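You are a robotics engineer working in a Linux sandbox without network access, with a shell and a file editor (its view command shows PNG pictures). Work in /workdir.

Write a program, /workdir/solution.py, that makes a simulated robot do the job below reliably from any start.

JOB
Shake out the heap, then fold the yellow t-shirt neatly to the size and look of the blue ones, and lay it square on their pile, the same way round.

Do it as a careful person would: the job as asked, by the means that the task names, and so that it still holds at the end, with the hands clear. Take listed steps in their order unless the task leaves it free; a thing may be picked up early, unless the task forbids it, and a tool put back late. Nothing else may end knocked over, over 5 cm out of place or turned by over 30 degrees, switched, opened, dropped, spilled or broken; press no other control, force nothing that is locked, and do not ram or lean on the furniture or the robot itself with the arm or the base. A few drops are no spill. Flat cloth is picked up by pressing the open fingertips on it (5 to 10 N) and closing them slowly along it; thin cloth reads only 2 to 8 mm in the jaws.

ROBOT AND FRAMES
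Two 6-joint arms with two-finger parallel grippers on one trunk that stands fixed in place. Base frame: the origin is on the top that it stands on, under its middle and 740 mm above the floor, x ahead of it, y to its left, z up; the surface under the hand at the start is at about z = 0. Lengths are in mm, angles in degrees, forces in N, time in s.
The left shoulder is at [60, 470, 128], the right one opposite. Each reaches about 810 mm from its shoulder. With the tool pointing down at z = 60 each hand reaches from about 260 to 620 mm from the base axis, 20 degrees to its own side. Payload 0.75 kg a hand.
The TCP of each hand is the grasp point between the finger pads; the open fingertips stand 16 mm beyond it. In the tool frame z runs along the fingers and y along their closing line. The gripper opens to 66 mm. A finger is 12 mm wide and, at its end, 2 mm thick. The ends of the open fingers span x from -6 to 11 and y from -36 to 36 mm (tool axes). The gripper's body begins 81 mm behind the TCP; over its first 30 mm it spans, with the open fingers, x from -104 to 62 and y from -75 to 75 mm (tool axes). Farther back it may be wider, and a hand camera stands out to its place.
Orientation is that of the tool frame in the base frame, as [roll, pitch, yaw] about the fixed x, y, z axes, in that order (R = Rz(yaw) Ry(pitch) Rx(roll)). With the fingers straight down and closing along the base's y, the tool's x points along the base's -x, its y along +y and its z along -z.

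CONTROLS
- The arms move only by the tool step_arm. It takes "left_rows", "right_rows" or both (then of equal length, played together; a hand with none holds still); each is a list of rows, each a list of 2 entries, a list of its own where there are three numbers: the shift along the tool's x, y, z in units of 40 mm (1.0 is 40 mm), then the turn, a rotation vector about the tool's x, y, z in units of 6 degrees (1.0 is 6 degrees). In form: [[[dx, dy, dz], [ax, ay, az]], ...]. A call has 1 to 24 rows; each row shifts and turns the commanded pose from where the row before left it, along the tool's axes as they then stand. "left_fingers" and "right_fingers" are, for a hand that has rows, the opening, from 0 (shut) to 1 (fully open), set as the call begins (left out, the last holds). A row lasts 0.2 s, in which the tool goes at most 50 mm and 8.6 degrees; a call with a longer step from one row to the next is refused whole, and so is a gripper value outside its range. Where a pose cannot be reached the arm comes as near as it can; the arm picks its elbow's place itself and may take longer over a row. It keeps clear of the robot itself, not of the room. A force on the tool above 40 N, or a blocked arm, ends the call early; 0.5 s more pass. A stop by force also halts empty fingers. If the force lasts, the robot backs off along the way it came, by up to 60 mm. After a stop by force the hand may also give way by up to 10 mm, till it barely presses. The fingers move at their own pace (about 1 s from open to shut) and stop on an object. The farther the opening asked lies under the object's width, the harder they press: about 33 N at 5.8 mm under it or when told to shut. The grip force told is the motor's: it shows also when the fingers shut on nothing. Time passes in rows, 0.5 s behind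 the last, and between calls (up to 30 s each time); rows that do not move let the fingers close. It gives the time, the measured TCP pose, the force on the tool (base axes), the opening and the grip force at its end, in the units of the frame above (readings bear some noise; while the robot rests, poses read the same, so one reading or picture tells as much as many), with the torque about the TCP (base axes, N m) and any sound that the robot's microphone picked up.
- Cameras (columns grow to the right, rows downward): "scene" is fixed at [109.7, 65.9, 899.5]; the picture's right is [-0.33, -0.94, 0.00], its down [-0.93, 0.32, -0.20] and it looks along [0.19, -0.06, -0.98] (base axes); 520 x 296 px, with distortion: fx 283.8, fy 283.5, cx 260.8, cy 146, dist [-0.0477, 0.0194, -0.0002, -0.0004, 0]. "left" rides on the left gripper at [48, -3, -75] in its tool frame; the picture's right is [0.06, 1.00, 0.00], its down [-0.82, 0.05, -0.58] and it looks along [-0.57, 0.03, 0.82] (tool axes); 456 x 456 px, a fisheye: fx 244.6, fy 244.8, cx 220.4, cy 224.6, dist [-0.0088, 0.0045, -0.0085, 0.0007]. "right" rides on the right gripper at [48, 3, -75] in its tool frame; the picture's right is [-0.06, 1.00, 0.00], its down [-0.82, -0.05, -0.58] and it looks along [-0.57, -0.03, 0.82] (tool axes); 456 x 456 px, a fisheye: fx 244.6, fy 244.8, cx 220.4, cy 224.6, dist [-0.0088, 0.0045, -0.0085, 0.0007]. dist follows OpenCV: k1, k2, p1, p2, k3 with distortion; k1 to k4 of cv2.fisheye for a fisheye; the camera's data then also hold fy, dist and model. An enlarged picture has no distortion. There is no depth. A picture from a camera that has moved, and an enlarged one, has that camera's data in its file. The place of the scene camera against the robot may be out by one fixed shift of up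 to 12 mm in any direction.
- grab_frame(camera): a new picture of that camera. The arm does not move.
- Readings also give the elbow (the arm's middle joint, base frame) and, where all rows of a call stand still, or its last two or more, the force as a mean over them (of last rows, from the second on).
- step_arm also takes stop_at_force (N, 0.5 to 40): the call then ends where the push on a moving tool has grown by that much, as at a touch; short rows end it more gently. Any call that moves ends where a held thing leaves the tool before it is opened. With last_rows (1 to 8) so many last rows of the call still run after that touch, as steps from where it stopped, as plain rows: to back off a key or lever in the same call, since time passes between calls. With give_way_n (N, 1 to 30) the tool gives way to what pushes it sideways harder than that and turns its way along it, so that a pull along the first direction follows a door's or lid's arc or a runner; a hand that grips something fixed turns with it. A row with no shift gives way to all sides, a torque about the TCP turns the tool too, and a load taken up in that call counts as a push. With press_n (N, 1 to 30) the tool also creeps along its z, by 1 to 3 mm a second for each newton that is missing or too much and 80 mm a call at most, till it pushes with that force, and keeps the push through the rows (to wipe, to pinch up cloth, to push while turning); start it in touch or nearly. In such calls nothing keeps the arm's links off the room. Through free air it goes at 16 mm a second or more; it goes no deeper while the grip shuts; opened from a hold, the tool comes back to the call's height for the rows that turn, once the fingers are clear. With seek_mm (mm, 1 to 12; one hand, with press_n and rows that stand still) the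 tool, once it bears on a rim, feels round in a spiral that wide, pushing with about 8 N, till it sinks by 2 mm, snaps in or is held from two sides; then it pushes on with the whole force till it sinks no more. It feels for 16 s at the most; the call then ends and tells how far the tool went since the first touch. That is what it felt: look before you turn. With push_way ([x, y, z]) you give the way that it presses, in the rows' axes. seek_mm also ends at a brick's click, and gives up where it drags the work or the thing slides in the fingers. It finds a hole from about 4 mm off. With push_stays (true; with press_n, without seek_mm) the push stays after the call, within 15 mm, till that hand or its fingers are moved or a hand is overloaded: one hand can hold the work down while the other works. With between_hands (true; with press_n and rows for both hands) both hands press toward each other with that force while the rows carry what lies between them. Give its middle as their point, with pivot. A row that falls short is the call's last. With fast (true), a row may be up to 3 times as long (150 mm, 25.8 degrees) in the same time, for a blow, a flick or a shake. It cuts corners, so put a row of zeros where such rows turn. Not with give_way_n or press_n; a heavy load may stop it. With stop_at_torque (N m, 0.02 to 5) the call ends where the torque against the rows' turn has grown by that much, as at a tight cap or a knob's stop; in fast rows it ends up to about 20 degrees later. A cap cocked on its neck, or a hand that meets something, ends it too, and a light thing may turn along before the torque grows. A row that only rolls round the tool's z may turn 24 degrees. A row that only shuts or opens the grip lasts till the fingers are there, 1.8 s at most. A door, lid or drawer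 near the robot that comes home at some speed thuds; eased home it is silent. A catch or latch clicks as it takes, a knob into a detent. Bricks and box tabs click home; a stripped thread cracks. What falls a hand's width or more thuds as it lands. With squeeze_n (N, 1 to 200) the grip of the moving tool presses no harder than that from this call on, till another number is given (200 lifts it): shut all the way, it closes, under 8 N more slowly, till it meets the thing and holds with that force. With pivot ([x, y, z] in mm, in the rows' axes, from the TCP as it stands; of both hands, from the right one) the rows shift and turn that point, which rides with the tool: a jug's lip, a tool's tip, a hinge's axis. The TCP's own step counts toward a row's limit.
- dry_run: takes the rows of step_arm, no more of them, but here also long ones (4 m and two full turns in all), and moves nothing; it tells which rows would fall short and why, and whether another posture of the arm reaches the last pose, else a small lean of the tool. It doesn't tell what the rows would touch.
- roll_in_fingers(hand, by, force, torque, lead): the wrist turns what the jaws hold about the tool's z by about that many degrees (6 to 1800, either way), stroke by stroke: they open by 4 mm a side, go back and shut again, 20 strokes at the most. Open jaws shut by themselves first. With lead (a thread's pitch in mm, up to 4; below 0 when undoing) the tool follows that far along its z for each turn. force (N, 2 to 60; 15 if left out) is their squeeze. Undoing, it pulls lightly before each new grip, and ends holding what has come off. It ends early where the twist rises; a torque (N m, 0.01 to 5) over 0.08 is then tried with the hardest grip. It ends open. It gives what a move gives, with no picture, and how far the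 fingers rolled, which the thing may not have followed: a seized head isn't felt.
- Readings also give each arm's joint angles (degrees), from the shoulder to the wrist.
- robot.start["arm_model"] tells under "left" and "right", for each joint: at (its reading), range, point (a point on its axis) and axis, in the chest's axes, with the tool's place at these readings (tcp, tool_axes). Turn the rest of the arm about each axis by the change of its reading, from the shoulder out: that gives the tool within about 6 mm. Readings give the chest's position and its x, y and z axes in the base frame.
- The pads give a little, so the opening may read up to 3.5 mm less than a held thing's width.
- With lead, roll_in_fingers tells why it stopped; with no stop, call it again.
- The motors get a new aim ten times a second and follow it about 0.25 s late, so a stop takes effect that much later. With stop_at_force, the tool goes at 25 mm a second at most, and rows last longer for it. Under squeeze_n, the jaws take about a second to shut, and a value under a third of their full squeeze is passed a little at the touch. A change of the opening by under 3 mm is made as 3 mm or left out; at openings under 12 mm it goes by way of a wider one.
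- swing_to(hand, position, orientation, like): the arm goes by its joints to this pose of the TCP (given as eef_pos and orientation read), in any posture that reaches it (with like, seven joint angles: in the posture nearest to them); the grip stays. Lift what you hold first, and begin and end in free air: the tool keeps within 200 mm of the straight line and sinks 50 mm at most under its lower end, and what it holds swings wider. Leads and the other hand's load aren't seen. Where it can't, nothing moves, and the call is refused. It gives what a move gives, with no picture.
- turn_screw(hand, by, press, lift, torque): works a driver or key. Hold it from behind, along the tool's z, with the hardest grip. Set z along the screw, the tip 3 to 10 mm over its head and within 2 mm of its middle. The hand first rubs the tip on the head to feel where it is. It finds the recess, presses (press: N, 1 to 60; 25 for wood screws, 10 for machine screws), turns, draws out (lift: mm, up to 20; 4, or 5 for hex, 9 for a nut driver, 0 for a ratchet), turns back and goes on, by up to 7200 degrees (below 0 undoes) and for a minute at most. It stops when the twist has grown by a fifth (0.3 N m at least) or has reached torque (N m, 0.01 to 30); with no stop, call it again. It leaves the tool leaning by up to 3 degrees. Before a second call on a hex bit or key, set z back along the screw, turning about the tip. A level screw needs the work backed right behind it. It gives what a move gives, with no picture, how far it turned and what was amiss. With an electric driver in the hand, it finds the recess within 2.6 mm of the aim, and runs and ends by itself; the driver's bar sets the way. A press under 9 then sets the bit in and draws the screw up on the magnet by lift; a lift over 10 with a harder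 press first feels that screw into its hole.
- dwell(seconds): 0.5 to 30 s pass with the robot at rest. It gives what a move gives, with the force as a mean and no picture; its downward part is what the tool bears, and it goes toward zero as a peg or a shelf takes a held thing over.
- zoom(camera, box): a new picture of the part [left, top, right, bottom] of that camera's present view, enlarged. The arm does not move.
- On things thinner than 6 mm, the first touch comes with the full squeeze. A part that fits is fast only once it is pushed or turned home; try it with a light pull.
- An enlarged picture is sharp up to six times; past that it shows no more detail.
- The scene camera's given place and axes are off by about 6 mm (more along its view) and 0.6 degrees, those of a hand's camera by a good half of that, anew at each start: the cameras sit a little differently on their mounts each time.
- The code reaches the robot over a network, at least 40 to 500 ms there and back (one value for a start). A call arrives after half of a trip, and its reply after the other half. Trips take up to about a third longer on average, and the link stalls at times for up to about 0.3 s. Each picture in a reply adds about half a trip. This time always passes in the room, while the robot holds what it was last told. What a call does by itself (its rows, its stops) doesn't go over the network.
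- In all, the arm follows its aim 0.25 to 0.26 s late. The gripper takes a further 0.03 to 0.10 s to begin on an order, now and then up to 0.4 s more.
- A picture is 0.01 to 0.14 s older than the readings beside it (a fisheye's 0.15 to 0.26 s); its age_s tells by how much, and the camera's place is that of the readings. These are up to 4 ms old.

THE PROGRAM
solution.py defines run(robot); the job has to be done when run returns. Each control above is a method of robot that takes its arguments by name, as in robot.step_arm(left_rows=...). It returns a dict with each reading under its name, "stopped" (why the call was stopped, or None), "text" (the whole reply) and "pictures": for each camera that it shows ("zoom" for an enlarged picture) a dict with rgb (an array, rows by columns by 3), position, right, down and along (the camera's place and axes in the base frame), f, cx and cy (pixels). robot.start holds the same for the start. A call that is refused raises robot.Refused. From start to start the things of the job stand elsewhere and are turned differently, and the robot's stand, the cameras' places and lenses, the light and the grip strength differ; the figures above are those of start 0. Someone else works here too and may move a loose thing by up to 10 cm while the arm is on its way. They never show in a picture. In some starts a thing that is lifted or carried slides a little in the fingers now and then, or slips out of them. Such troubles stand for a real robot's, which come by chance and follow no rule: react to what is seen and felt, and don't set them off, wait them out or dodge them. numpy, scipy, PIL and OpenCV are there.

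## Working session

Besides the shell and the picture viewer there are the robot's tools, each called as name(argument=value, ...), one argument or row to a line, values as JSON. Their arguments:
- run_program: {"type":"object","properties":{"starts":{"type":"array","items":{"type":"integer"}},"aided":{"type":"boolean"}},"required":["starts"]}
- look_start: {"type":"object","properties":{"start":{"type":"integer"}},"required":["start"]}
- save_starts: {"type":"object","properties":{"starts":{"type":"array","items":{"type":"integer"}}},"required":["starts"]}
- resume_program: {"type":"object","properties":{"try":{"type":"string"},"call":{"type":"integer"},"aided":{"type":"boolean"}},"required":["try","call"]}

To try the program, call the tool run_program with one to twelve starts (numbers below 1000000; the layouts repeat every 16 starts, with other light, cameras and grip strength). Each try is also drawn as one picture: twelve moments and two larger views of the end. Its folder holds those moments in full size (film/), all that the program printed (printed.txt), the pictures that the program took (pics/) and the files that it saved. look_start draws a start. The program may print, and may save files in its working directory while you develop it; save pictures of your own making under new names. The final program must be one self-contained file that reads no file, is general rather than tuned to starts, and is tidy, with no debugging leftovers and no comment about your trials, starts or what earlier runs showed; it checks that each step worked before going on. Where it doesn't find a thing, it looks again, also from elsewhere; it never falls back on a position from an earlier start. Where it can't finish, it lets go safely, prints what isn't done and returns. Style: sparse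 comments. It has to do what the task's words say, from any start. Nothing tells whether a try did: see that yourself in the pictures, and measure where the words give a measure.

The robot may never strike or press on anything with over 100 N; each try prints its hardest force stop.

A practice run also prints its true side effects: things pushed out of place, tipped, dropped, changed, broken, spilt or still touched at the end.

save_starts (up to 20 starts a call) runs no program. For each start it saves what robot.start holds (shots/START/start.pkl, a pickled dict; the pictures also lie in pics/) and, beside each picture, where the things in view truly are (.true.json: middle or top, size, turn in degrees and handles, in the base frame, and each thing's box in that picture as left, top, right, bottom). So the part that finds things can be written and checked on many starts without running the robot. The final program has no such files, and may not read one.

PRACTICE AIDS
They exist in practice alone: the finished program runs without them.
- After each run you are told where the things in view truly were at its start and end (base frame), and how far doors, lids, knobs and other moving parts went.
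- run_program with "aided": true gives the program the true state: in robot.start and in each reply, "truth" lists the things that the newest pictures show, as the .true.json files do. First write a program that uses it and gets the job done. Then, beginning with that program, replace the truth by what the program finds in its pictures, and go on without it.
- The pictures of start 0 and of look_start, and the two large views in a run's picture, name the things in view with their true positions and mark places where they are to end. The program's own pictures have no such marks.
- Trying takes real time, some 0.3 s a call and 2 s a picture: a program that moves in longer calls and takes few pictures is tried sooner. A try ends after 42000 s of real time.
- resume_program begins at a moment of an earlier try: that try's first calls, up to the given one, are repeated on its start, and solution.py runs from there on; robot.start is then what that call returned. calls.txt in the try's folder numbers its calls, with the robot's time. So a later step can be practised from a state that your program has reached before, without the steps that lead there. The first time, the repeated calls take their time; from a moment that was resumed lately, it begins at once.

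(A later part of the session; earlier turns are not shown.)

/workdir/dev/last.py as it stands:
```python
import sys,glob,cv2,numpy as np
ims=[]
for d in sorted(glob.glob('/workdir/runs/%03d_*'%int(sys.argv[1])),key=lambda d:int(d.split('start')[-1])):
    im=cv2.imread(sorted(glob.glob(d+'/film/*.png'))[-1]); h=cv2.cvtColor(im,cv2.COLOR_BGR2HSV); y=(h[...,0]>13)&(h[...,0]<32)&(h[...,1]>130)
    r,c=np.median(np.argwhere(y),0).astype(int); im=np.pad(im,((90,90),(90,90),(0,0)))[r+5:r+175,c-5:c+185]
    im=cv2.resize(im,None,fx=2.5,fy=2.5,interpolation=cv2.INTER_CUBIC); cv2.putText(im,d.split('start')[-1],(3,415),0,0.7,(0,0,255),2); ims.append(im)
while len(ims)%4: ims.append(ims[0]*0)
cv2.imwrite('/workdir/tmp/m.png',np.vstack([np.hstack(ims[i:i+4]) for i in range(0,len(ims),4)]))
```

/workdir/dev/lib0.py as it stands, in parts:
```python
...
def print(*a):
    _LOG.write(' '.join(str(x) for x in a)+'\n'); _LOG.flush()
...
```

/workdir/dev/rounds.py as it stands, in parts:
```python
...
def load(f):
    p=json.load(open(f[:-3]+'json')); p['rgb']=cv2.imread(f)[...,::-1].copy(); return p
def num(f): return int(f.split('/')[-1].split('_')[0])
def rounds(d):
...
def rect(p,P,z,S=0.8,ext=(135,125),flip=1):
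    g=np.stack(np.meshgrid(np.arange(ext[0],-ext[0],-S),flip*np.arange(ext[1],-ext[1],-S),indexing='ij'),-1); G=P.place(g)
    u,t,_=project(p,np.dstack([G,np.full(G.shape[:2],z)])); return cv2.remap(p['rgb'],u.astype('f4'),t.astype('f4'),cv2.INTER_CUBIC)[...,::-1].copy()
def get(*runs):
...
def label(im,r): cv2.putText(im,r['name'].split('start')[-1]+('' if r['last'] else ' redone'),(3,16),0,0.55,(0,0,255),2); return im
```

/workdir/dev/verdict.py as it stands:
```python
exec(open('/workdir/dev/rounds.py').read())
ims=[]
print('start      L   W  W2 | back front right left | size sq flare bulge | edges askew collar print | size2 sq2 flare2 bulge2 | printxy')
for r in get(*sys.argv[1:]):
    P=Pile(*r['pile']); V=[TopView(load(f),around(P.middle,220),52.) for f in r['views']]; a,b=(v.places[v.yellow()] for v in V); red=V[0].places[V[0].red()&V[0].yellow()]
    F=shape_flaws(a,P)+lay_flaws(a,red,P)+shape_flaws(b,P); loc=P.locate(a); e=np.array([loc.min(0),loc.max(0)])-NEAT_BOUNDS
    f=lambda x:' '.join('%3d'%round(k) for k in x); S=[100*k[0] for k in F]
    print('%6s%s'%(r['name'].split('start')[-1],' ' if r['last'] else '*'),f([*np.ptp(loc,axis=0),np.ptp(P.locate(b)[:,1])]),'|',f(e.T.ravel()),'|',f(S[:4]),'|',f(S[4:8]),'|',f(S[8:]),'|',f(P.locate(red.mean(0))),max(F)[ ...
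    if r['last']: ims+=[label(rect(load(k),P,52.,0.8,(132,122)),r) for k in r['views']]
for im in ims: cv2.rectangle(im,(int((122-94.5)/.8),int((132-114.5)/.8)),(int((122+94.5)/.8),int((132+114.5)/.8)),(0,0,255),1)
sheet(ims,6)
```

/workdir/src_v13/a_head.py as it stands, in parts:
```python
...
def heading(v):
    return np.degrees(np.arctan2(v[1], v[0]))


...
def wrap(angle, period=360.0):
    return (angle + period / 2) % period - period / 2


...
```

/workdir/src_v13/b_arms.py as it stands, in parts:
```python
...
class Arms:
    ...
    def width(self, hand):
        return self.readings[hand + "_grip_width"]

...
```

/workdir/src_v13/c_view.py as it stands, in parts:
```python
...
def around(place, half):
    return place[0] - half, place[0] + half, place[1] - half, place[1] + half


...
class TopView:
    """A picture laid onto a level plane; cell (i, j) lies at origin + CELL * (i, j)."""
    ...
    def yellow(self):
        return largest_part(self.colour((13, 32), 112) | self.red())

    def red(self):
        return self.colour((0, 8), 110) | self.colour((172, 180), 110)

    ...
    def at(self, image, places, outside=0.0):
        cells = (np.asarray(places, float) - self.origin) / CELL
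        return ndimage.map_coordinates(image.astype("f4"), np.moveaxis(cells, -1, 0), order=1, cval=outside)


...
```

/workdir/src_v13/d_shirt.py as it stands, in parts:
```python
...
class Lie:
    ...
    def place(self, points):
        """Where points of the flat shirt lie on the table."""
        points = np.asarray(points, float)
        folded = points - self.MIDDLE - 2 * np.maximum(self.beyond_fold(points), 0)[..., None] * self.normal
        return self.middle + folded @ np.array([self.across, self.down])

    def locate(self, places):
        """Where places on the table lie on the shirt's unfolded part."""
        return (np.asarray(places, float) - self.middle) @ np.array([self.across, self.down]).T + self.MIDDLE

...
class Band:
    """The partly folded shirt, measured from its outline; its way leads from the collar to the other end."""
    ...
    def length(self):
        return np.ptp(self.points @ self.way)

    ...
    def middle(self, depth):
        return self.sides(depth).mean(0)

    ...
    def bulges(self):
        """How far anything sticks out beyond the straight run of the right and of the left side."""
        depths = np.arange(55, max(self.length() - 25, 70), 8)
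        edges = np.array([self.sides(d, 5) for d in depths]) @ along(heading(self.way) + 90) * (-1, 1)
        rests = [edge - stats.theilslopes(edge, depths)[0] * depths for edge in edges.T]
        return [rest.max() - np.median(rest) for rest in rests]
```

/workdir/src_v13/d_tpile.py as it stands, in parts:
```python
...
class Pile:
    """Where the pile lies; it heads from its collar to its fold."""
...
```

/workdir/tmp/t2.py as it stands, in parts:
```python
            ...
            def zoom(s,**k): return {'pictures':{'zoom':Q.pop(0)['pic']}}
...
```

run_program(
  starts=[240,241,243,245,246,247,248,250,251,252,254,255],
)

```text
start 240: the program ran to its end; ended at 276 s after 131 calls; force stops 0; side effects: none; picture: runs/059_start240/film.png
truly, at the start (base frame, mm): yellow t-shirt middle [224.0, 17.0, 32.0], its own corners (two of the hem, then the upper outer ends) [[220.0, 96.0, 1.0], [228.0, 24.0, 1.0], [126.0, -32.0, 1.0], [301.0, 72.0, 1.0]], the middle of its top edge [202.0, -67.0, 5.0], 21% lying open; folded blue t-shirt middle [310.0, -349.0, 31.0], turned 93.0 degrees; folded blue t-shirt middle [298.0, -355.0, 10.0], turned 91.0 degrees
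truly, at the end (base frame, mm): yellow t-shirt middle [322.0, -344.0, 56.0], its own corners (two of the hem, then the upper outer ends) [[226.0, -388.0, 50.0], [230.0, -312.0, 49.0], [293.0, -397.0, 63.0], [304.0, -307.0, 58.0]], the middle of its top edge [213.0, -364.0, 47.0], 26% lying open; folded blue t-shirt middle [307.0, -347.0, 31.0], turned 97.0 degrees; folded blue t-shirt middle [295.0, -356.0, 10.0], turned 95.0 degrees

start 241: the program ran to its end; ended at 242 s after 133 calls; force stops 0; side effects: none; picture: runs/059_start241/film.png
truly, at the start (base frame, mm): yellow t-shirt middle [252.0, -30.0, 35.0], its own corners (two of the hem, then the upper outer ends) [[208.0, -23.0, 1.0], [258.0, -3.0, 2.0], [368.0, -21.0, 1.0], [212.0, -88.0, 1.0]], the middle of its top edge [282.0, -31.0, 56.0], 18% lying open; folded blue t-shirt middle [339.0, -425.0, 31.0], turned 81.0 degrees; folded blue t-shirt middle [329.0, -422.0, 10.0], turned 79.0 degrees
truly, at the end (base frame, mm): yellow t-shirt middle [340.0, -412.0, 54.0], its own corners (two of the hem, then the upper outer ends) [[212.0, -432.0, 53.0], [230.0, -383.0, 50.0], [290.0, -461.0, 59.0], [328.0, -350.0, 52.0]], the middle of its top edge [236.0, -421.0, 61.0], 25% lying open; folded blue t-shirt middle [331.0, -418.0, 31.0], turned 89.0 degrees; folded blue t-shirt middle [320.0, -420.0, 10.0], turned 88.0 degrees

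start 243: the program ran to its end; ended at 253 s after 129 calls; force stops 0; side effects: none; picture: runs/059_start243/film.png
truly, at the start (base frame, mm): yellow t-shirt middle [224.0, 17.0, 32.0], its own corners (two of the hem, then the upper outer ends) [[220.0, 96.0, 1.0], [228.0, 24.0, 1.0], [126.0, -32.0, 1.0], [301.0, 72.0, 1.0]], the middle of its top edge [202.0, -67.0, 5.0], 21% lying open; folded blue t-shirt middle [325.0, -299.0, 31.0], turned 111.0 degrees; folded blue t-shirt middle [317.0, -307.0, 10.0], turned 108.0 degrees
truly, at the end (base frame, mm): yellow t-shirt middle [334.0, -304.0, 55.0], its own corners (two of the hem, then the upper outer ends) [[275.0, -403.0, 45.0], [234.0, -295.0, 45.0], [306.0, -364.0, 71.0], [288.0, -274.0, 54.0]], the middle of its top edge [230.0, -346.0, 43.0], 28% lying open; folded blue t-shirt middle [326.0, -296.0, 31.0], turned 113.0 degrees; folded blue t-shirt middle [318.0, -301.0, 10.0], turned 110.0 degrees

start 245: the program ran to its end; ended at 820 s after 374 calls; force stops 0; side effects: none; picture: runs/059_start245/film.png
truly, at the start (base frame, mm): yellow t-shirt middle [202.0, 20.0, 35.0], its own corners (two of the hem, then the upper outer ends) [[158.0, 27.0, 1.0], [208.0, 47.0, 2.0], [318.0, 29.0, 1.0], [162.0, -38.0, 1.0]], the middle of its top edge [232.0, 19.0, 56.0], 18% lying open; folded blue t-shirt middle [330.0, -344.0, 31.0], turned 85.0 degrees; folded blue t-shirt middle [320.0, -343.0, 10.0], turned 83.0 degrees
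truly, at the end (base frame, mm): yellow t-shirt middle [325.0, -337.0, 55.0], its own corners (two of the hem, then the upper outer ends) [[226.0, -413.0, 51.0], [243.0, -314.0, 47.0], [280.0, -400.0, 64.0], [307.0, -312.0, 48.0]], the middle of its top edge [208.0, -338.0, 42.0], 27% lying open; folded blue t-shirt middle [323.0, -342.0, 31.0], turned 92.0 degrees; folded blue t-shirt middle [312.0, -345.0, 10.0], turned 90.0 degrees
Looking again: the right hand has not got all the cloth
Starting over, as the shirt is not folded and stacked: the sides are not folded neatly
Starting over, as the shirt is not folded and stacked: the sides are not folded neatly

start 246: the program ran to its end; ended at 409 s after 185 calls; force stops 0; side effects: none; picture: runs/059_start246/film.png
truly, at the start (base frame, mm): yellow t-shirt middle [228.0, 20.0, 35.0], its own corners (two of the hem, then the upper outer ends) [[272.0, 13.0, 1.0], [222.0, -7.0, 2.0], [112.0, 10.0, 1.0], [268.0, 78.0, 1.0]], the middle of its top edge [198.0, 21.0, 56.0], 18% lying open; folded blue t-shirt middle [305.0, -332.0, 31.0], turned 66.0 degrees; folded blue t-shirt middle [296.0, -337.0, 10.0], turned 64.0 degrees
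truly, at the end (base frame, mm): yellow t-shirt middle [314.0, -336.0, 56.0], its own corners (two of the hem, then the upper outer ends) [[210.0, -352.0, 64.0], [228.0, -277.0, 49.0], [259.0, -374.0, 62.0], [311.0, -317.0, 47.0]], the middle of its top edge [207.0, -309.0, 50.0], 27% lying open; folded blue t-shirt middle [301.0, -329.0, 31.0], turned 75.0 degrees; folded blue t-shirt middle [292.0, -326.0, 10.0], turned 74.0 degrees
Looking again: the left hand has not got all the cloth

start 247: the program ran to its end; ended at 1410 s after 631 calls; force stops 0; side effects: none; picture: runs/059_start247/film.png
truly, at the start (base frame, mm): yellow t-shirt middle [256.0, -27.0, 32.0], its own corners (two of the hem, then the upper outer ends) [[260.0, -106.0, 1.0], [252.0, -34.0, 1.0], [354.0, 22.0, 1.0], [179.0, -82.0, 1.0]], the middle of its top edge [278.0, 57.0, 5.0], 21% lying open; folded blue t-shirt middle [304.0, -425.0, 31.0], turned 100.0 degrees; folded blue t-shirt middle [293.0, -437.0, 10.0], turned 98.0 degrees
truly, at the end (base frame, mm): yellow t-shirt middle [312.0, -424.0, 56.0], its own corners (two of the hem, then the upper outer ends) [[219.0, -505.0, 48.0], [201.0, -395.0, 46.0], [290.0, -472.0, 65.0], [268.0, -420.0, 57.0]], the middle of its top edge [207.0, -432.0, 43.0], 27% lying open; folded blue t-shirt middle [312.0, -424.0, 31.0], turned 100.0 degrees; folded blue t-shirt middle [299.0, -435.0, 10.0], turned 98.0 degrees
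Looking again: the right hand has not got all the cloth
Starting over, as the shirt is not folded and stacked: the sides are not folded neatly
Gripping again: the left hand has not got all the cloth
Starting over, as the shirt lies on the pile, but its size is off
Gripping again: the left hand has not got all the cloth
Gripping again: the right hand has not got all the cloth
Gripping again: the left hand has not got all the cloth
Starting over, as the shirt lies on the pile, but its collar is off the middle

start 248: the program ran to its end; ended at 248 s after 144 calls; force stops 0; side effects: none; picture: runs/059_start248/film.png
truly, at the start (base frame, mm): yellow t-shirt middle [252.0, 20.0, 35.0], its own corners (two of the hem, then the upper outer ends) [[208.0, 27.0, 1.0], [258.0, 47.0, 2.0], [368.0, 29.0, 1.0], [212.0, -38.0, 1.0]], the middle of its top edge [282.0, 19.0, 56.0], 18% lying open; folded blue t-shirt middle [268.0, -294.0, 31.0], turned 123.0 degrees; folded blue t-shirt middle [263.0, -299.0, 10.0], turned 120.0 degrees
truly, at the end (base frame, mm): yellow t-shirt middle [285.0, -287.0, 54.0], its own corners (two of the hem, then the upper outer ends) [[225.0, -373.0, 50.0], [170.0, -285.0, 45.0], [293.0, -368.0, 65.0], [227.0, -259.0, 51.0]], the middle of its top edge [202.0, -357.0, 48.0], 27% lying open; folded blue t-shirt middle [278.0, -283.0, 31.0], turned 127.0 degrees; folded blue t-shirt middle [274.0, -289.0, 10.0], turned 125.0 degrees
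Looking again: the right hand has not got all the cloth
Pushing again: right hand out of reach, approached as far as the arm can

start 250: the program ran to its end; ended at 1306 s after 672 calls; force stops 0; side effects: none; picture: runs/059_start250/film.png
truly, at the start (base frame, mm): yellow t-shirt middle [202.0, 20.0, 35.0], its own corners (two of the hem, then the upper outer ends) [[158.0, 27.0, 1.0], [208.0, 47.0, 2.0], [318.0, 29.0, 1.0], [162.0, -38.0, 1.0]], the middle of its top edge [232.0, 19.0, 56.0], 18% lying open; folded blue t-shirt middle [283.0, -318.0, 31.0], turned 118.0 degrees; folded blue t-shirt middle [276.0, -323.0, 10.0], turned 115.0 degrees
truly, at the end (base frame, mm): yellow t-shirt middle [305.0, -328.0, 53.0], its own corners (two of the hem, then the upper outer ends) [[276.0, -450.0, 26.0], [214.0, -296.0, 54.0], [250.0, -383.0, 51.0], [259.0, -344.0, 51.0]], the middle of its top edge [200.0, -381.0, 42.0], 31% lying open; folded blue t-shirt middle [296.0, -315.0, 31.0], turned 118.0 degrees; folded blue t-shirt middle [289.0, -319.0, 10.0], turned 116.0 degrees
Starting over, as the shirt lies on the pile, but its size is off
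Starting over, as the shirt lies on the pile, but its size is off

start 251: the program ran to its end; ended at 249 s after 125 calls; force stops 0; side effects: none; picture: runs/059_start251/film.png
truly, at the start (base frame, mm): yellow t-shirt middle [252.0, -30.0, 35.0], its own corners (two of the hem, then the upper outer ends) [[208.0, -23.0, 1.0], [258.0, -3.0, 2.0], [368.0, -21.0, 1.0], [212.0, -88.0, 1.0]], the middle of its top edge [282.0, -31.0, 56.0], 18% lying open; folded blue t-shirt middle [316.0, -422.0, 31.0], turned 79.0 degrees; folded blue t-shirt middle [306.0, -420.0, 10.0], turned 76.0 degrees
truly, at the end (base frame, mm): yellow t-shirt middle [320.0, -425.0, 54.0], its own corners (two of the hem, then the upper outer ends) [[214.0, -492.0, 47.0], [230.0, -362.0, 45.0], [275.0, -472.0, 58.0], [282.0, -386.0, 61.0]], the middle of its top edge [209.0, -419.0, 43.0], 28% lying open; folded blue t-shirt middle [315.0, -424.0, 31.0], turned 88.0 degrees; folded blue t-shirt middle [305.0, -424.0, 10.0], turned 86.0 degrees

start 252: the program ran to its end; ended at 335 s after 201 calls; force stops 0; side effects: none; picture: runs/059_start252/film.png
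truly, at the start (base frame, mm): yellow t-shirt middle [224.0, 17.0, 32.0], its own corners (two of the hem, then the upper outer ends) [[220.0, 96.0, 1.0], [228.0, 24.0, 1.0], [126.0, -32.0, 1.0], [301.0, 72.0, 1.0]], the middle of its top edge [202.0, -67.0, 5.0], 21% lying open; folded blue t-shirt middle [323.0, -369.0, 31.0], turned 72.0 degrees; folded blue t-shirt middle [313.0, -371.0, 10.0], turned 69.0 degrees
truly, at the end (base frame, mm): yellow t-shirt middle [311.0, -364.0, 56.0], its own corners (two of the hem, then the upper outer ends) [[221.0, -366.0, 50.0], [230.0, -318.0, 48.0], [259.0, -398.0, 67.0], [284.0, -300.0, 56.0]], the middle of its top edge [203.0, -334.0, 41.0], 26% lying open; folded blue t-shirt middle [313.0, -361.0, 31.0], turned 74.0 degrees; folded blue t-shirt middle [305.0, -359.0, 10.0], turned 73.0 degrees

start 254: the program ran to its end; ended at 287 s after 157 calls; force stops 0; side effects: none; picture: runs/059_start254/film.png
truly, at the start (base frame, mm): yellow t-shirt middle [206.0, 23.0, 32.0], its own corners (two of the hem, then the upper outer ends) [[210.0, -56.0, 1.0], [202.0, 16.0, 1.0], [304.0, 72.0, 1.0], [129.0, -32.0, 1.0]], the middle of its top edge [228.0, 107.0, 5.0], 21% lying open; folded blue t-shirt middle [325.0, -353.0, 31.0], turned 88.0 degrees; folded blue t-shirt middle [315.0, -353.0, 10.0], turned 85.0 degrees
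truly, at the end (base frame, mm): yellow t-shirt middle [314.0, -363.0, 55.0], its own corners (two of the hem, then the upper outer ends) [[206.0, -428.0, 47.0], [219.0, -341.0, 47.0], [276.0, -411.0, 65.0], [282.0, -316.0, 52.0]], the middle of its top edge [206.0, -348.0, 43.0], 27% lying open; folded blue t-shirt middle [311.0, -353.0, 31.0], turned 88.0 degrees; folded blue t-shirt middle [301.0, -352.0, 10.0], turned 86.0 degrees

start 255: the program ran to its end; ended at 226 s after 129 calls; force stops 0; side effects: none; picture: runs/059_start255/film.png
truly, at the start (base frame, mm): yellow t-shirt middle [228.0, 20.0, 35.0], its own corners (two of the hem, then the upper outer ends) [[272.0, 13.0, 1.0], [222.0, -7.0, 2.0], [112.0, 10.0, 1.0], [268.0, 78.0, 1.0]], the middle of its top edge [198.0, 21.0, 56.0], 18% lying open; folded blue t-shirt middle [254.0, -301.0, 31.0], turned 86.0 degrees; folded blue t-shirt middle [244.0, -301.0, 10.0], turned 84.0 degrees
truly, at the end (base frame, mm): yellow t-shirt middle [244.0, -292.0, 56.0], its own corners (two of the hem, then the upper outer ends) [[156.0, -351.0, 48.0], [157.0, -262.0, 49.0], [200.0, -352.0, 62.0], [217.0, -266.0, 60.0]], the middle of its top edge [135.0, -307.0, 43.0], 27% lying open; folded blue t-shirt middle [242.0, -285.0, 31.0], turned 97.0 degrees; folded blue t-shirt middle [230.0, -293.0, 10.0], turned 94.0 degrees
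```

```bash
cd /workdir && python3 dev/verdict.py 59
```

```text
start      L   W  W2 | back front right left | size sq flare bulge | edges askew collar print | size2 sq2 flare2 bulge2 | printxy
   240  227 182 181 |   9   8   8   1 |  31  46  36  11 |  45   1  29  22 |  38  44  26  10 |  13   6 
   241  228 186 190 |   0  -1  12   8 |  16  57  64  30 |  56  41  48  20 |   7  58  65  35 |  18  -1 
   243  225 192 191 |   0  -5  -8  -5 |  20  58  50  14 |  36  17   0  49 |  29  61  49   9 |  -2   2 
   245  234 186 186 |  -9  -4  11   8 |  23  55  48  32 |  52   2  19  93 |  23  56  49  24 |  -8  16 
   246  227 187 188 |   7   5   5   3 |   7  40  24  17 |  33  25  19  55 |  11  44  34  22 |  20  13 
   247* 229 229 228 |   2   2 -14  27 | 183  84 118  25 | 127  26  29  67 | 178  83 118  28 |   3  16 its size is off
   247* 237 221 225 |  -6   2 -28   5 | 146  78 144  27 | 132 102 152  70 | 161  84 164  34 |   4  18 a side flares out
   247  230 193 194 |  -4  -3   3   7 |  18  48  45  21 |  32  26  29  57 |  24  45  35  20 |   0  11 
   248  225 193 189 |  -1  -5  -3   1 |  20  59  55  13 |  25  32  57  19 |  16  58  50  14 |   7  -1 
   250* 234 229 230 |   2   8 -19  21 | 183  77 121  18 | 102  70   0  26 | 185  78 121  25 |   8  -6 its size is off
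   250* 230 216 213 |   2   3  -7  20 | 124  59  96  11 |  95 101  57  42 | 109  60  83  14 |   6 -10 its size is off
   250  234 208 208 |  -4   2 -14   6 |  87  48  86  23 |  65  76   0  77 |  87  51  86  15 |  -8  -7 
   251  230 200 201 |  -3  -2  -4   7 |  51  54  67  34 |  33  21  19  48 |  55  56  67  54 |   2   9 
   252  222 185 186 |  -6 -13   4   0 |  30  53  58  16 |  60  17  19  72 |  37  57  69  14 |  -8  -2 
   254  229 195 194 |  -1  -1  -8  -1 |  28  64  81  25 |  36  14  38  32 |  21  65  82  42 |   6   7 
   255  232 197 199 |  -9  -6  -8   0 |  36  51  59  24 |  43   6  38  83 |  47  49  59  12 | -11   1 
```

View /workdir/tmp/n.png

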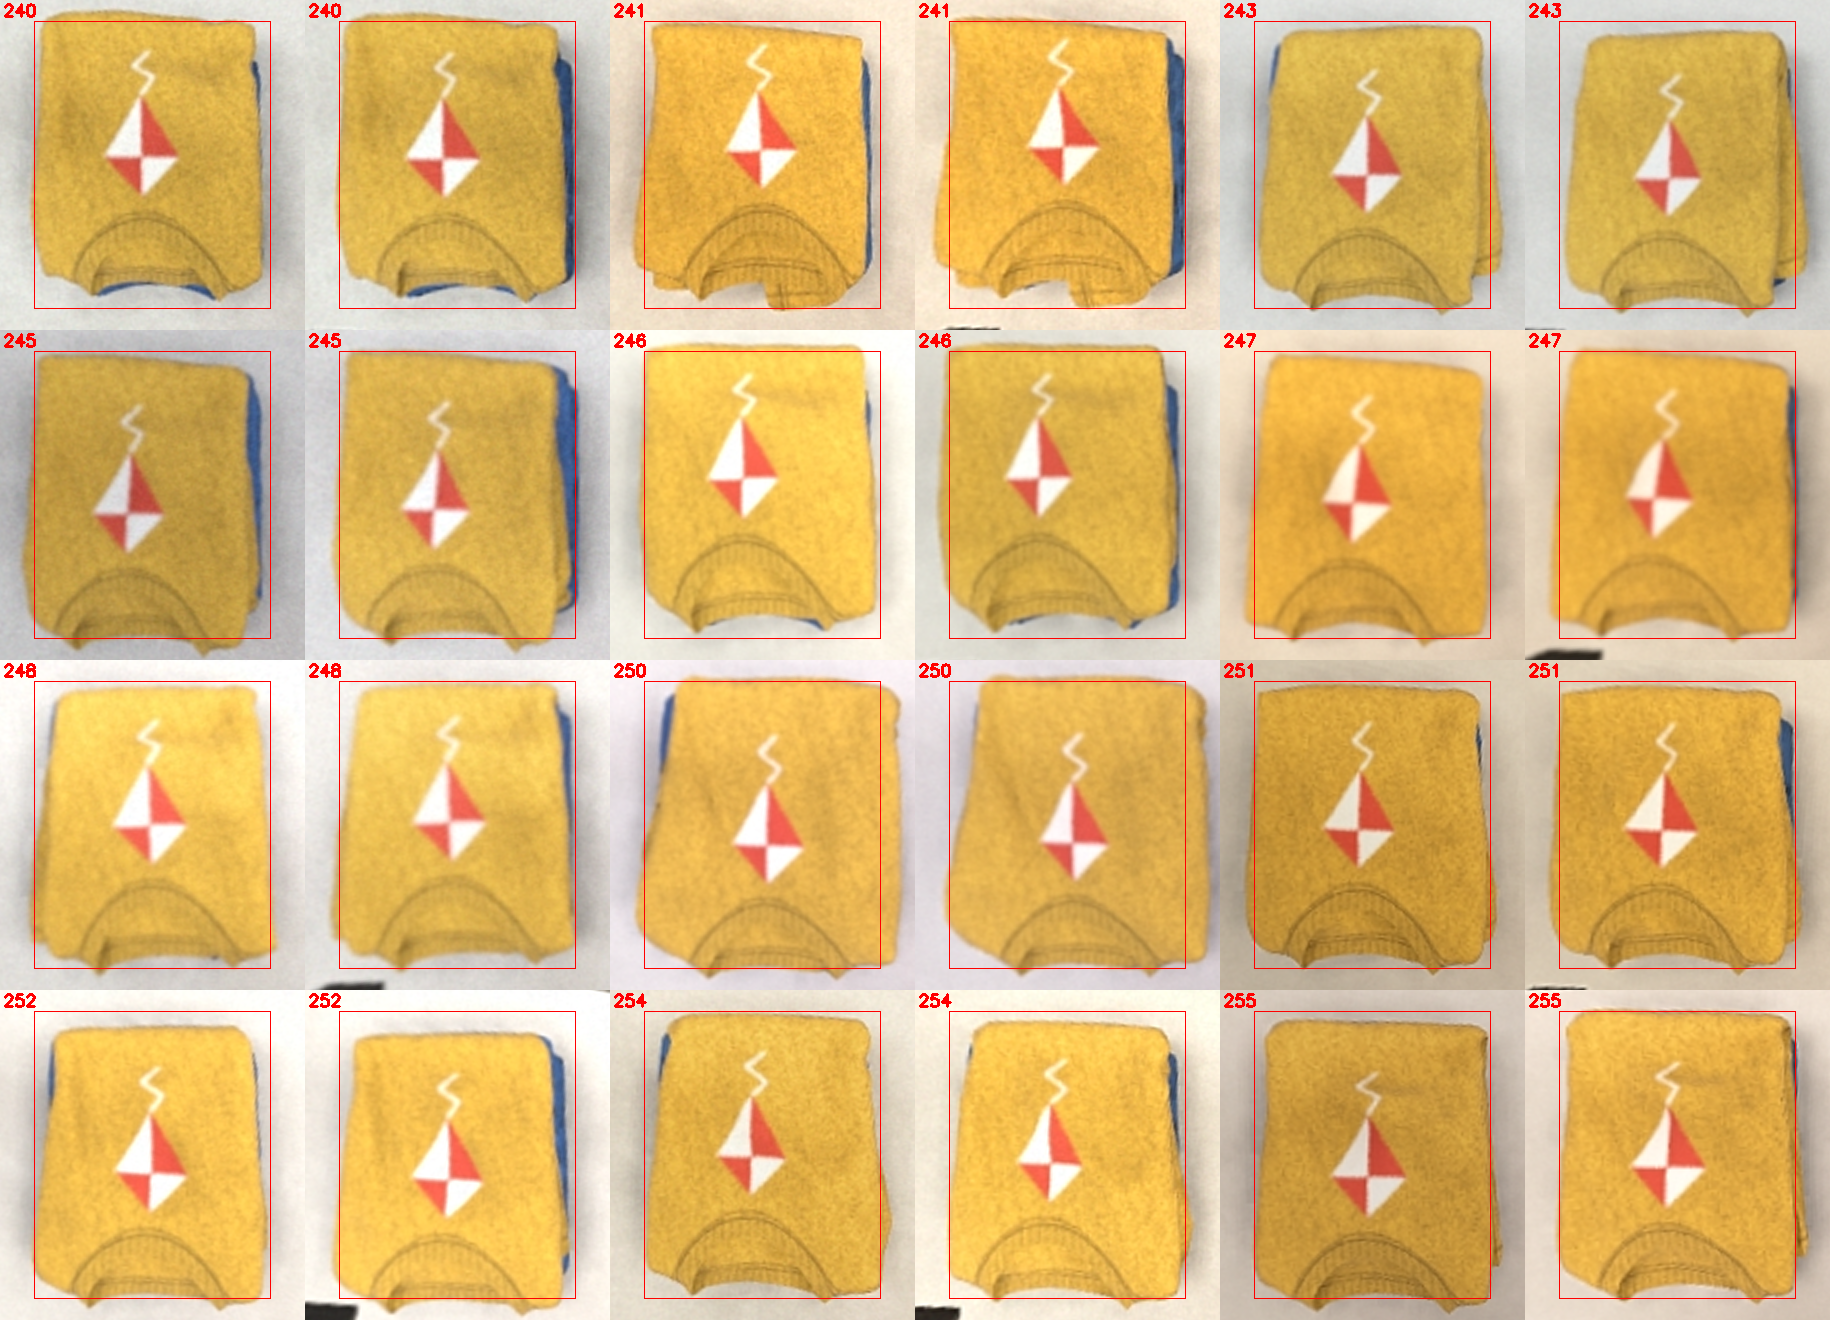

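```bash
cd /workdir && python3 dev/last.py 59 && python3 - <<'EOF'
import cv2,numpy as np
m=cv2.imread('/workdir/tmp/m.png'); m=cv2.resize(m,None,fx=0.75,fy=0.75,interpolation=cv2.INTER_AREA); cv2.imwrite('/workdir/tmp/m.png',m)
f=cv2.imread('/workdir/runs/059_start250/film.png'); print(f.shape); cv2.imwrite('/workdir/tmp/f.png',f[int(f.shape[0]*0.58):])
EOF
```

```text
(1000, 1280, 3)
```

View /workdir/tmp/m.png

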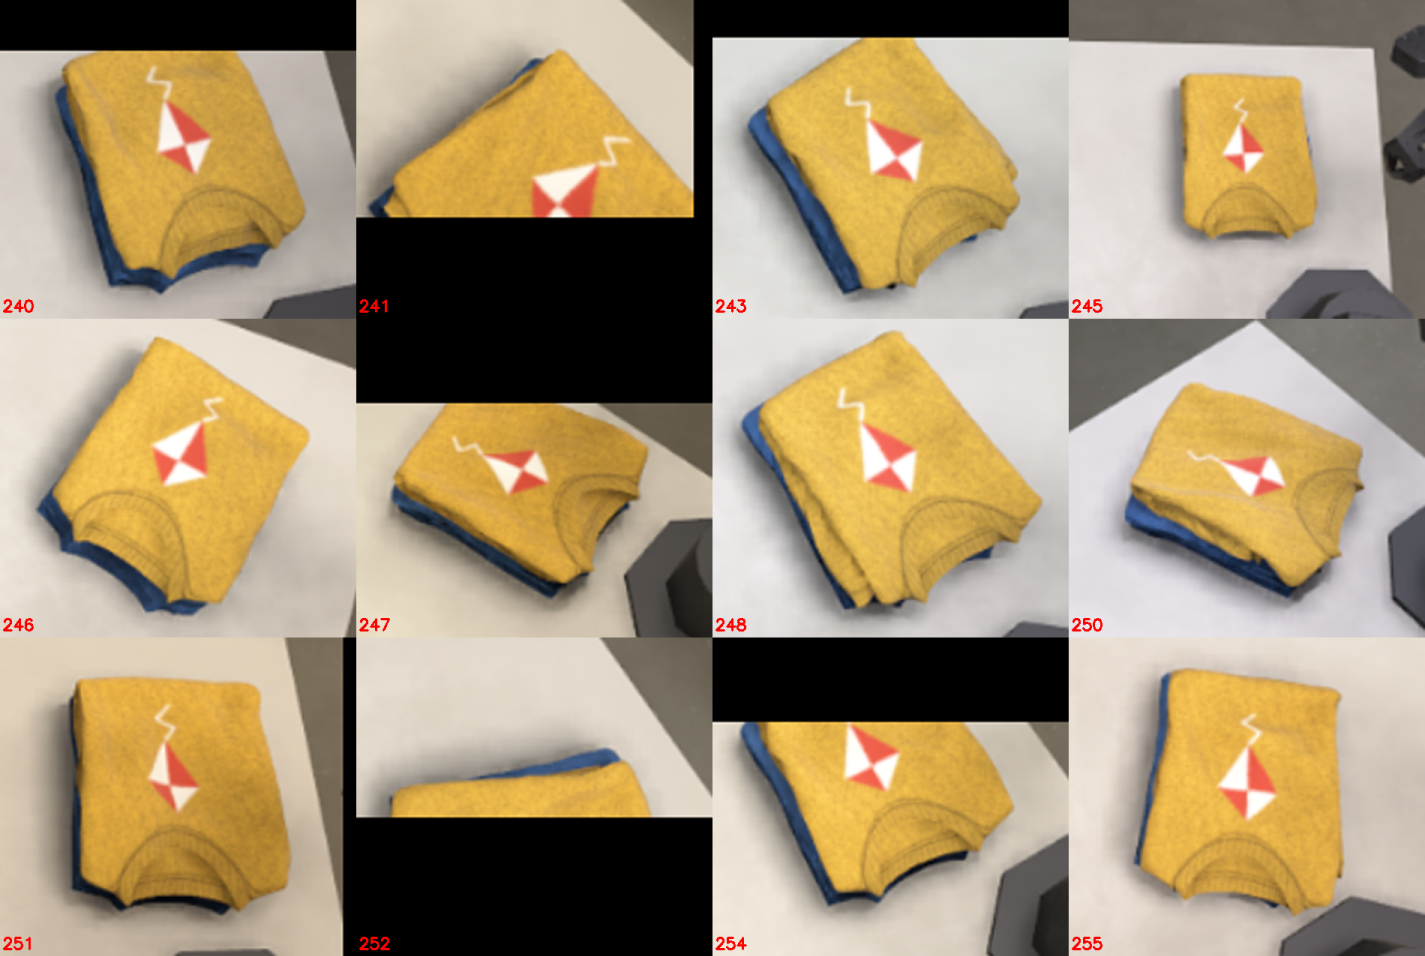

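View /workdir/tmp/f.png

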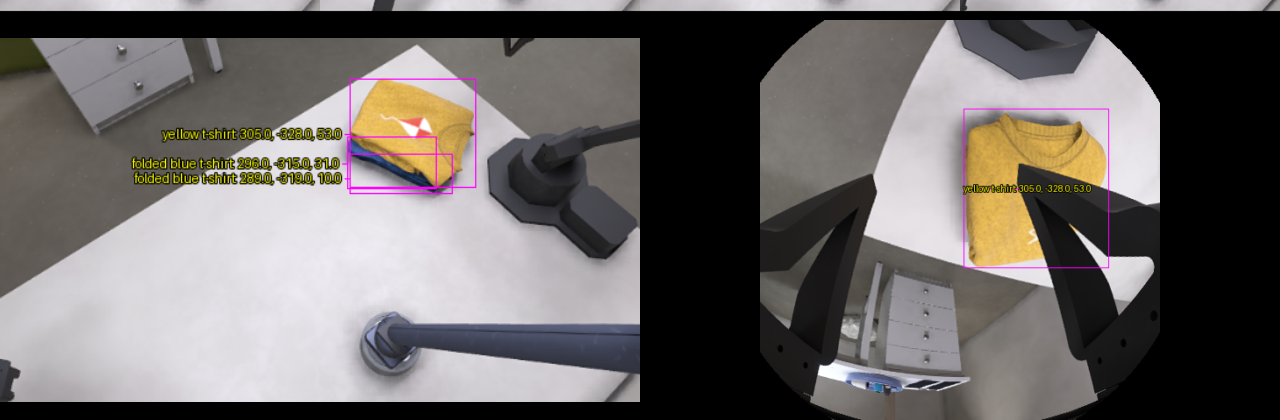

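```bash
cd /workdir && cat > tmp/rej.py <<'EOF'
exec(open('/workdir/dev/rounds.py').read())
rows=[]
for r in get(59):
    s=int(r['name'].split('start')[-1])
    if r['last'] and s not in (243,): continue
    d='/workdir/runs/'+r['name']; Z=sorted(glob.glob(d+'/pics/*zoom.png'),key=num)
    strip=None
    for f in [f for f in Z if num(f)<num(r['packet'])][::-1][:22]:
        v=TopView(load(f)); pts=v.places[v.yellow()]
        if len(pts)<14000: continue
        try: b=Band(pts,np.array([0,-1.]))
        except Setback: continue
        if 400<b.length()<460 and max(b.bulges())<15 and b.width(380)>140 and b.width(70)<210: strip=f; break
    p=load(r['packet']); v=TopView(p,height=10.); k=Band(v.places[v.yellow()],np.array([0,-1.]))
    P=Pile(*r['pile']); n=sum(num(r['packet'])<num(f)<num(r['views'][0]) for f in Z)
    print(s,'strip',[round(b.width(x)) for x in (70,220,390)],'packet',round(k.length()),[round(k.width(x)) for x in (50,110,180)],'zooms in carry',n)
    row=[np.rot90(rect(load(strip),Pile(*b.middle(220),heading(b.way)),4.,1.,(240,135)),-1),rect(p,Pile(*k.middle(110),heading(k.way)),10.,1.,(135,125),-1)]+[rect(load(f),P,52.,1.,(135,135)) for f in r['views']]
    rows.append(label(np.ascontiguousarray(np.hstack(row)),r))
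cv2.imwrite('/workdir/tmp/n.png',np.vstack(rows))
EOF
python3 tmp/rej.py
```

```text
243 strip [167, 160, 162] packet 221 [171, 172, 172] zooms in carry 2
247 strip [190, 180, 172] packet 218 [195, 190, 182] zooms in carry 2
247 strip [163, 181, 167] packet 213 [192, 194, 182] zooms in carry 2
250 strip [189, 180, 170] packet 216 [187, 185, 184] zooms in carry 4
250 strip [182, 175, 169] packet 218 [180, 179, 179] zooms in carry 4
```

View /workdir/tmp/n.png

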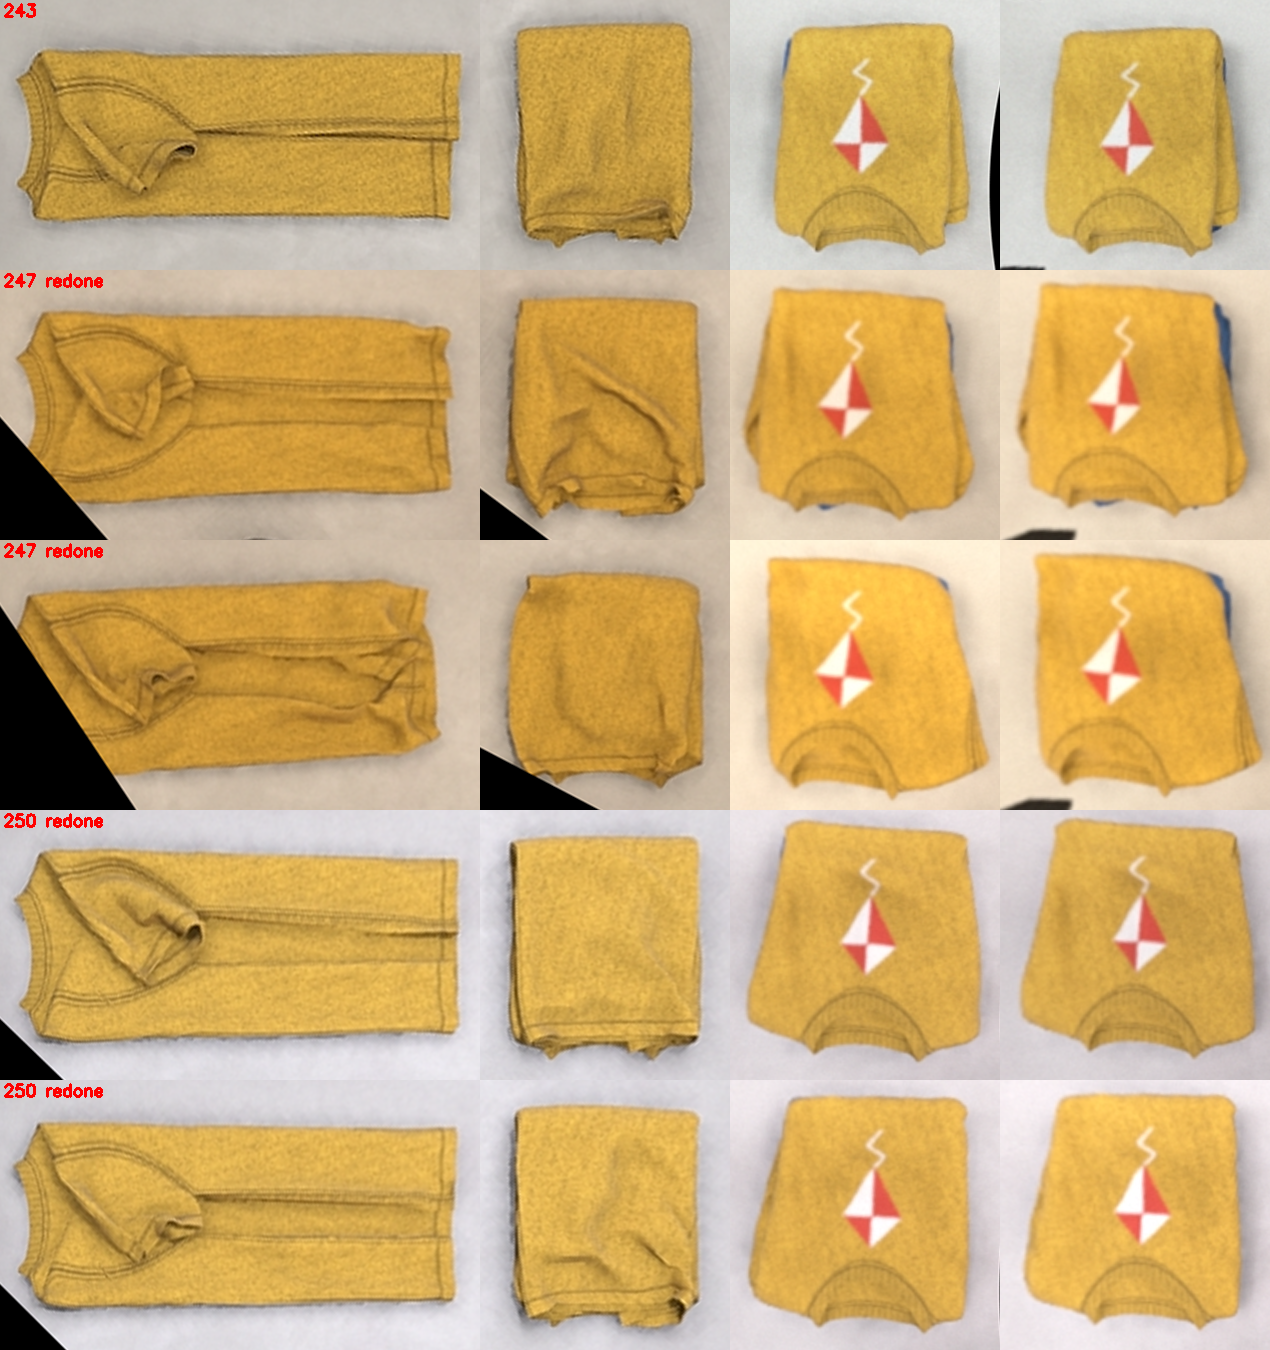

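```bash
cd /workdir && cat > tmp/ln.py <<'EOF'
exec(open('/workdir/dev/rounds.py').read())
eye={208:9,209:0,210:3,212:0,213:21,214:0,216:0,217:0,219:11,220:5,221:7,222:12,223:18,227:17,231:0,234:14,40003:30,40007:0,40010:0,40015:5,240:0,241:0,243:21,245:10,246:0,247:0,248:0,250:0,251:10,252:5,254:6,255:7}
def ledge(view,pile,sign):
    local=pile.locate(view.places[view.yellow()])*(1,sign)
    depths=local[:,0].min()+np.arange(36,111,3)
    edge=np.array([local[np.abs(local[:,0]-d)<3,1].max() for d in depths])
    light=np.log(view.rgb.sum(-1)+1.0)
    best=(0,0)
    for inset in range(8,42):
        for slope in np.linspace(-0.16,0.12,8):
            line=edge.max()-inset+slope*(depths-depths[2])
            a,b,c=(view.at(light,pile.place(np.c_[depths,sign*(line+k)])) for k in (-4,0,4))
            shade=np.where(line<edge-6,(a+c)/2-b,0)
            best=max(best,(np.percentile(shade,40),inset))
    return best
for r in get(53,58,59):
    P=Pile(*r['pile']); s=int(r['name'].split('start')[-1]); V=[TopView(load(f),around(P.middle,220),52.) for f in r['views']]
    a,a2,b=ledge(V[1],P,-1),ledge(V[0],P,-1),ledge(V[0],P,1)
    loc=P.locate(V[0].places[V[0].yellow()]); red=P.locate(V[0].places[V[0].red()&V[0].yellow()]).mean(0)
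    gap=loc[np.abs(loc[:,1]-red[1]-3)<22,0].min()-loc[:,0].min()
    print('%6d%s eye %3s | right %3d @%2d  from above %3d @%2d | left %3d @%2d | neck gap %2d'%(s,' ' if r['last'] else '*',eye[s] if r['last'] else '',a[0]*1000,a[1],a2[0]*1000,a2[1],b[0]*1000,b[1],gap))
EOF
python3 tmp/ln.py
```

```text
   208  eye   9 | right   8 @24  from above   8 @24 | left   9 @20 | neck gap 10
   209  eye   0 | right  13 @40  from above  11 @36 | left  13 @27 | neck gap 12
   210  eye   3 | right   5 @37  from above  15 @32 | left  11 @13 | neck gap  9
   212  eye   0 | right   6 @24  from above   6 @ 9 | left   6 @18 | neck gap 10
   213  eye  21 | right 118 @18  from above   5 @36 | left  12 @38 | neck gap 12
   214* eye     | right 132 @15  from above 100 @11 | left  11 @37 | neck gap  9
   214  eye   0 | right   7 @35  from above  13 @32 | left   9 @37 | neck gap 14
   216  eye   0 | right   7 @39  from above  11 @29 | left   9 @20 | neck gap 11
   217  eye   0 | right  10 @31  from above   9 @22 | left  12 @26 | neck gap  6
   219  eye  11 | right   9 @30  from above   4 @35 | left  10 @41 | neck gap 10
   220  eye   5 | right  64 @ 8  from above  11 @33 | left   8 @21 | neck gap 16
   221  eye   7 | right  22 @29  from above  16 @22 | left   9 @15 | neck gap 13
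   222  eye  12 | right  51 @ 9  from above  13 @35 | left  10 @31 | neck gap 12
   223  eye  18 | right 141 @16  from above 101 @11 | left  10 @29 | neck gap 10
   227  eye  17 | right  85 @13  from above   9 @41 | left  14 @15 | neck gap 11
   231  eye   0 | right   8 @41  from above   7 @38 | left   9 @38 | neck gap  9
   234  eye  14 | right  57 @12  from above   8 @29 | left   7 @29 | neck gap 10
 40003  eye  30 | right 131 @25  from above 141 @12 | left  15 @11 | neck gap 11
 40007  eye   0 | right   5 @30  from above   6 @27 | left  18 @38 | neck gap 10
 40010* eye     | right   6 @21  from above   6 @31 | left  49 @ 8 | neck gap 11
 40010  eye   0 | right   2 @41  from above   9 @40 | left   8 @30 | neck gap 14
 40015* eye     | right  14 @35  from above  17 @31 | left   8 @24 | neck gap 16
 40015  eye   5 | right   6 @33  from above  11 @31 | left   8 @21 | neck gap  8
   240  eye   0 | right  10 @21  from above  13 @20 | left  14 @15 | neck gap 12
   241  eye   0 | right  14 @37  from above  11 @33 | left  15 @21 | neck gap  0
   243  eye  21 | right  87 @20  from above  91 @17 | left   8 @ 9 | neck gap  9
   245  eye  10 | right  69 @ 8  from above  10 @31 | left  10 @28 | neck gap 10
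   246  eye   0 | right  10 @35  from above   7 @39 | left   7 @31 | neck gap  9
   247* eye     | right  71 @15  from above  66 @10 | left  10 @24 | neck gap 13
   247* eye     | right  63 @16  from above  34 @13 | left  12 @35 | neck gap 10
   247  eye   0 | right  10 @35  from above  11 @32 | left   6 @34 | neck gap 13
   248  eye   0 | right  11 @23  from above  12 @19 | left  23 @ 8 | neck gap  8
   250* eye     | right   5 @41  from above   8 @15 | left   8 @34 | neck gap 11
   250* eye     | right  12 @39  from above   8 @25 | left   9 @20 | neck gap  9
   250  eye   0 | right   8 @34  from above   5 @31 | left  10 @32 | neck gap  4
   251  eye  10 | right  66 @10  from above  13 @39 | left  14 @17 | neck gap 12
   252  eye   5 | right   5 @39  from above  12 @31 | left  12 @27 | neck gap  9
   254  eye   6 | right   8 @38  from above   7 @40 | left  13 @41 | neck gap 13
   255  eye   7 | right 103 @ 8  from above   8 @25 | left  15 @35 | neck gap 11
```

```bash
cd /workdir && cat > tmp/sw.py <<'EOF'
exec(open('/workdir/dev/rounds.py').read())
from multiprocessing import Pool
def one(d):
    out=[]; last=-99
    for f in sorted(glob.glob(d+'/pics/*zoom.png'),key=num):
        v=TopView(load(f)); pts=v.places[v.yellow()]
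        if not 15500<len(pts)<22500 or num(f)-last<50: continue
        try:
            b=Band(pts,np.array([0,-1.]))
            if 395<b.length()<460 and max(b.bulges())<22 and 135<b.width(385)<230 and b.width(110)<215 and abs(wrap(heading(b.way)+85))<15 and len(pts)*4>0.92*b.length()*b.width(220)*0.95: out.append(tuple(round(b.width(x)) for x in (110,385))); last=num(f)
        except Exception: pass
    return d.split('/')[-1],out
with Pool(4) as p: R=p.map(one,sorted(glob.glob('/workdir/runs/05[389]_*')))
W={}
for r in get(53,58,59):
    P=Pile(*r['pile']); v=TopView(load(r['views'][1]),around(P.middle,220),52.); W.setdefault(r['name'],[]).append(round(np.ptp(P.locate(v.places[v.yellow()])[:,1])))
for n,o in R: print(n,o,W.get(n))
EOF
timeout 500 python3 tmp/sw.py
```

```text
053_start208 [(180, 165)] [194]
053_start209 [(167, 163)] [196]
053_start210 [(176, 168)] [199]
053_start212 [(172, 163)] [177]
053_start213 [(174, 171)] [205]
053_start214 [(179, 164), (171, 154)] [201, 179]
053_start216 [(169, 156)] [206]
053_start217 [(180, 169)] [183]
053_start219 [(173, 165)] [193]
053_start220 [(171, 162)] [194]
053_start221 [(166, 164)] [187]
053_start222 [(189, 163)] [207]
058_start223 [(181, 168)] [217]
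058_start227 [(182, 169)] [210]
058_start231 [(183, 168)] [205]
058_start234 [(172, 172)] [211]
058_start40003 [(176, 163)] [204]
058_start40007 [(170, 170)] [193]
058_start40010 [(184, 169), (183, 167)] [215, 194]
058_start40015 [(182, 167), (185, 168)] [195, 197]
059_start240 [(182, 167)] [181]
059_start241 [(179, 158)] [190]
059_start243 [(163, 162)] [191]
059_start245 [(162, 168), (171, 174), (163, 160)] [186]
059_start246 [(178, 163)] [188]
059_start247 [(182, 177), (188, 172), (185, 174), (181, 174)] [228, 225, 194]
059_start248 [(168, 163)] [189]
059_start250 [(186, 170), (180, 169), (179, 173)] [230, 213, 208]
059_start251 [(185, 166)] [201]
059_start252 [(171, 155)] [186]
059_start254 [(171, 159)] [194]
059_start255 [(169, 166)] [199]
```

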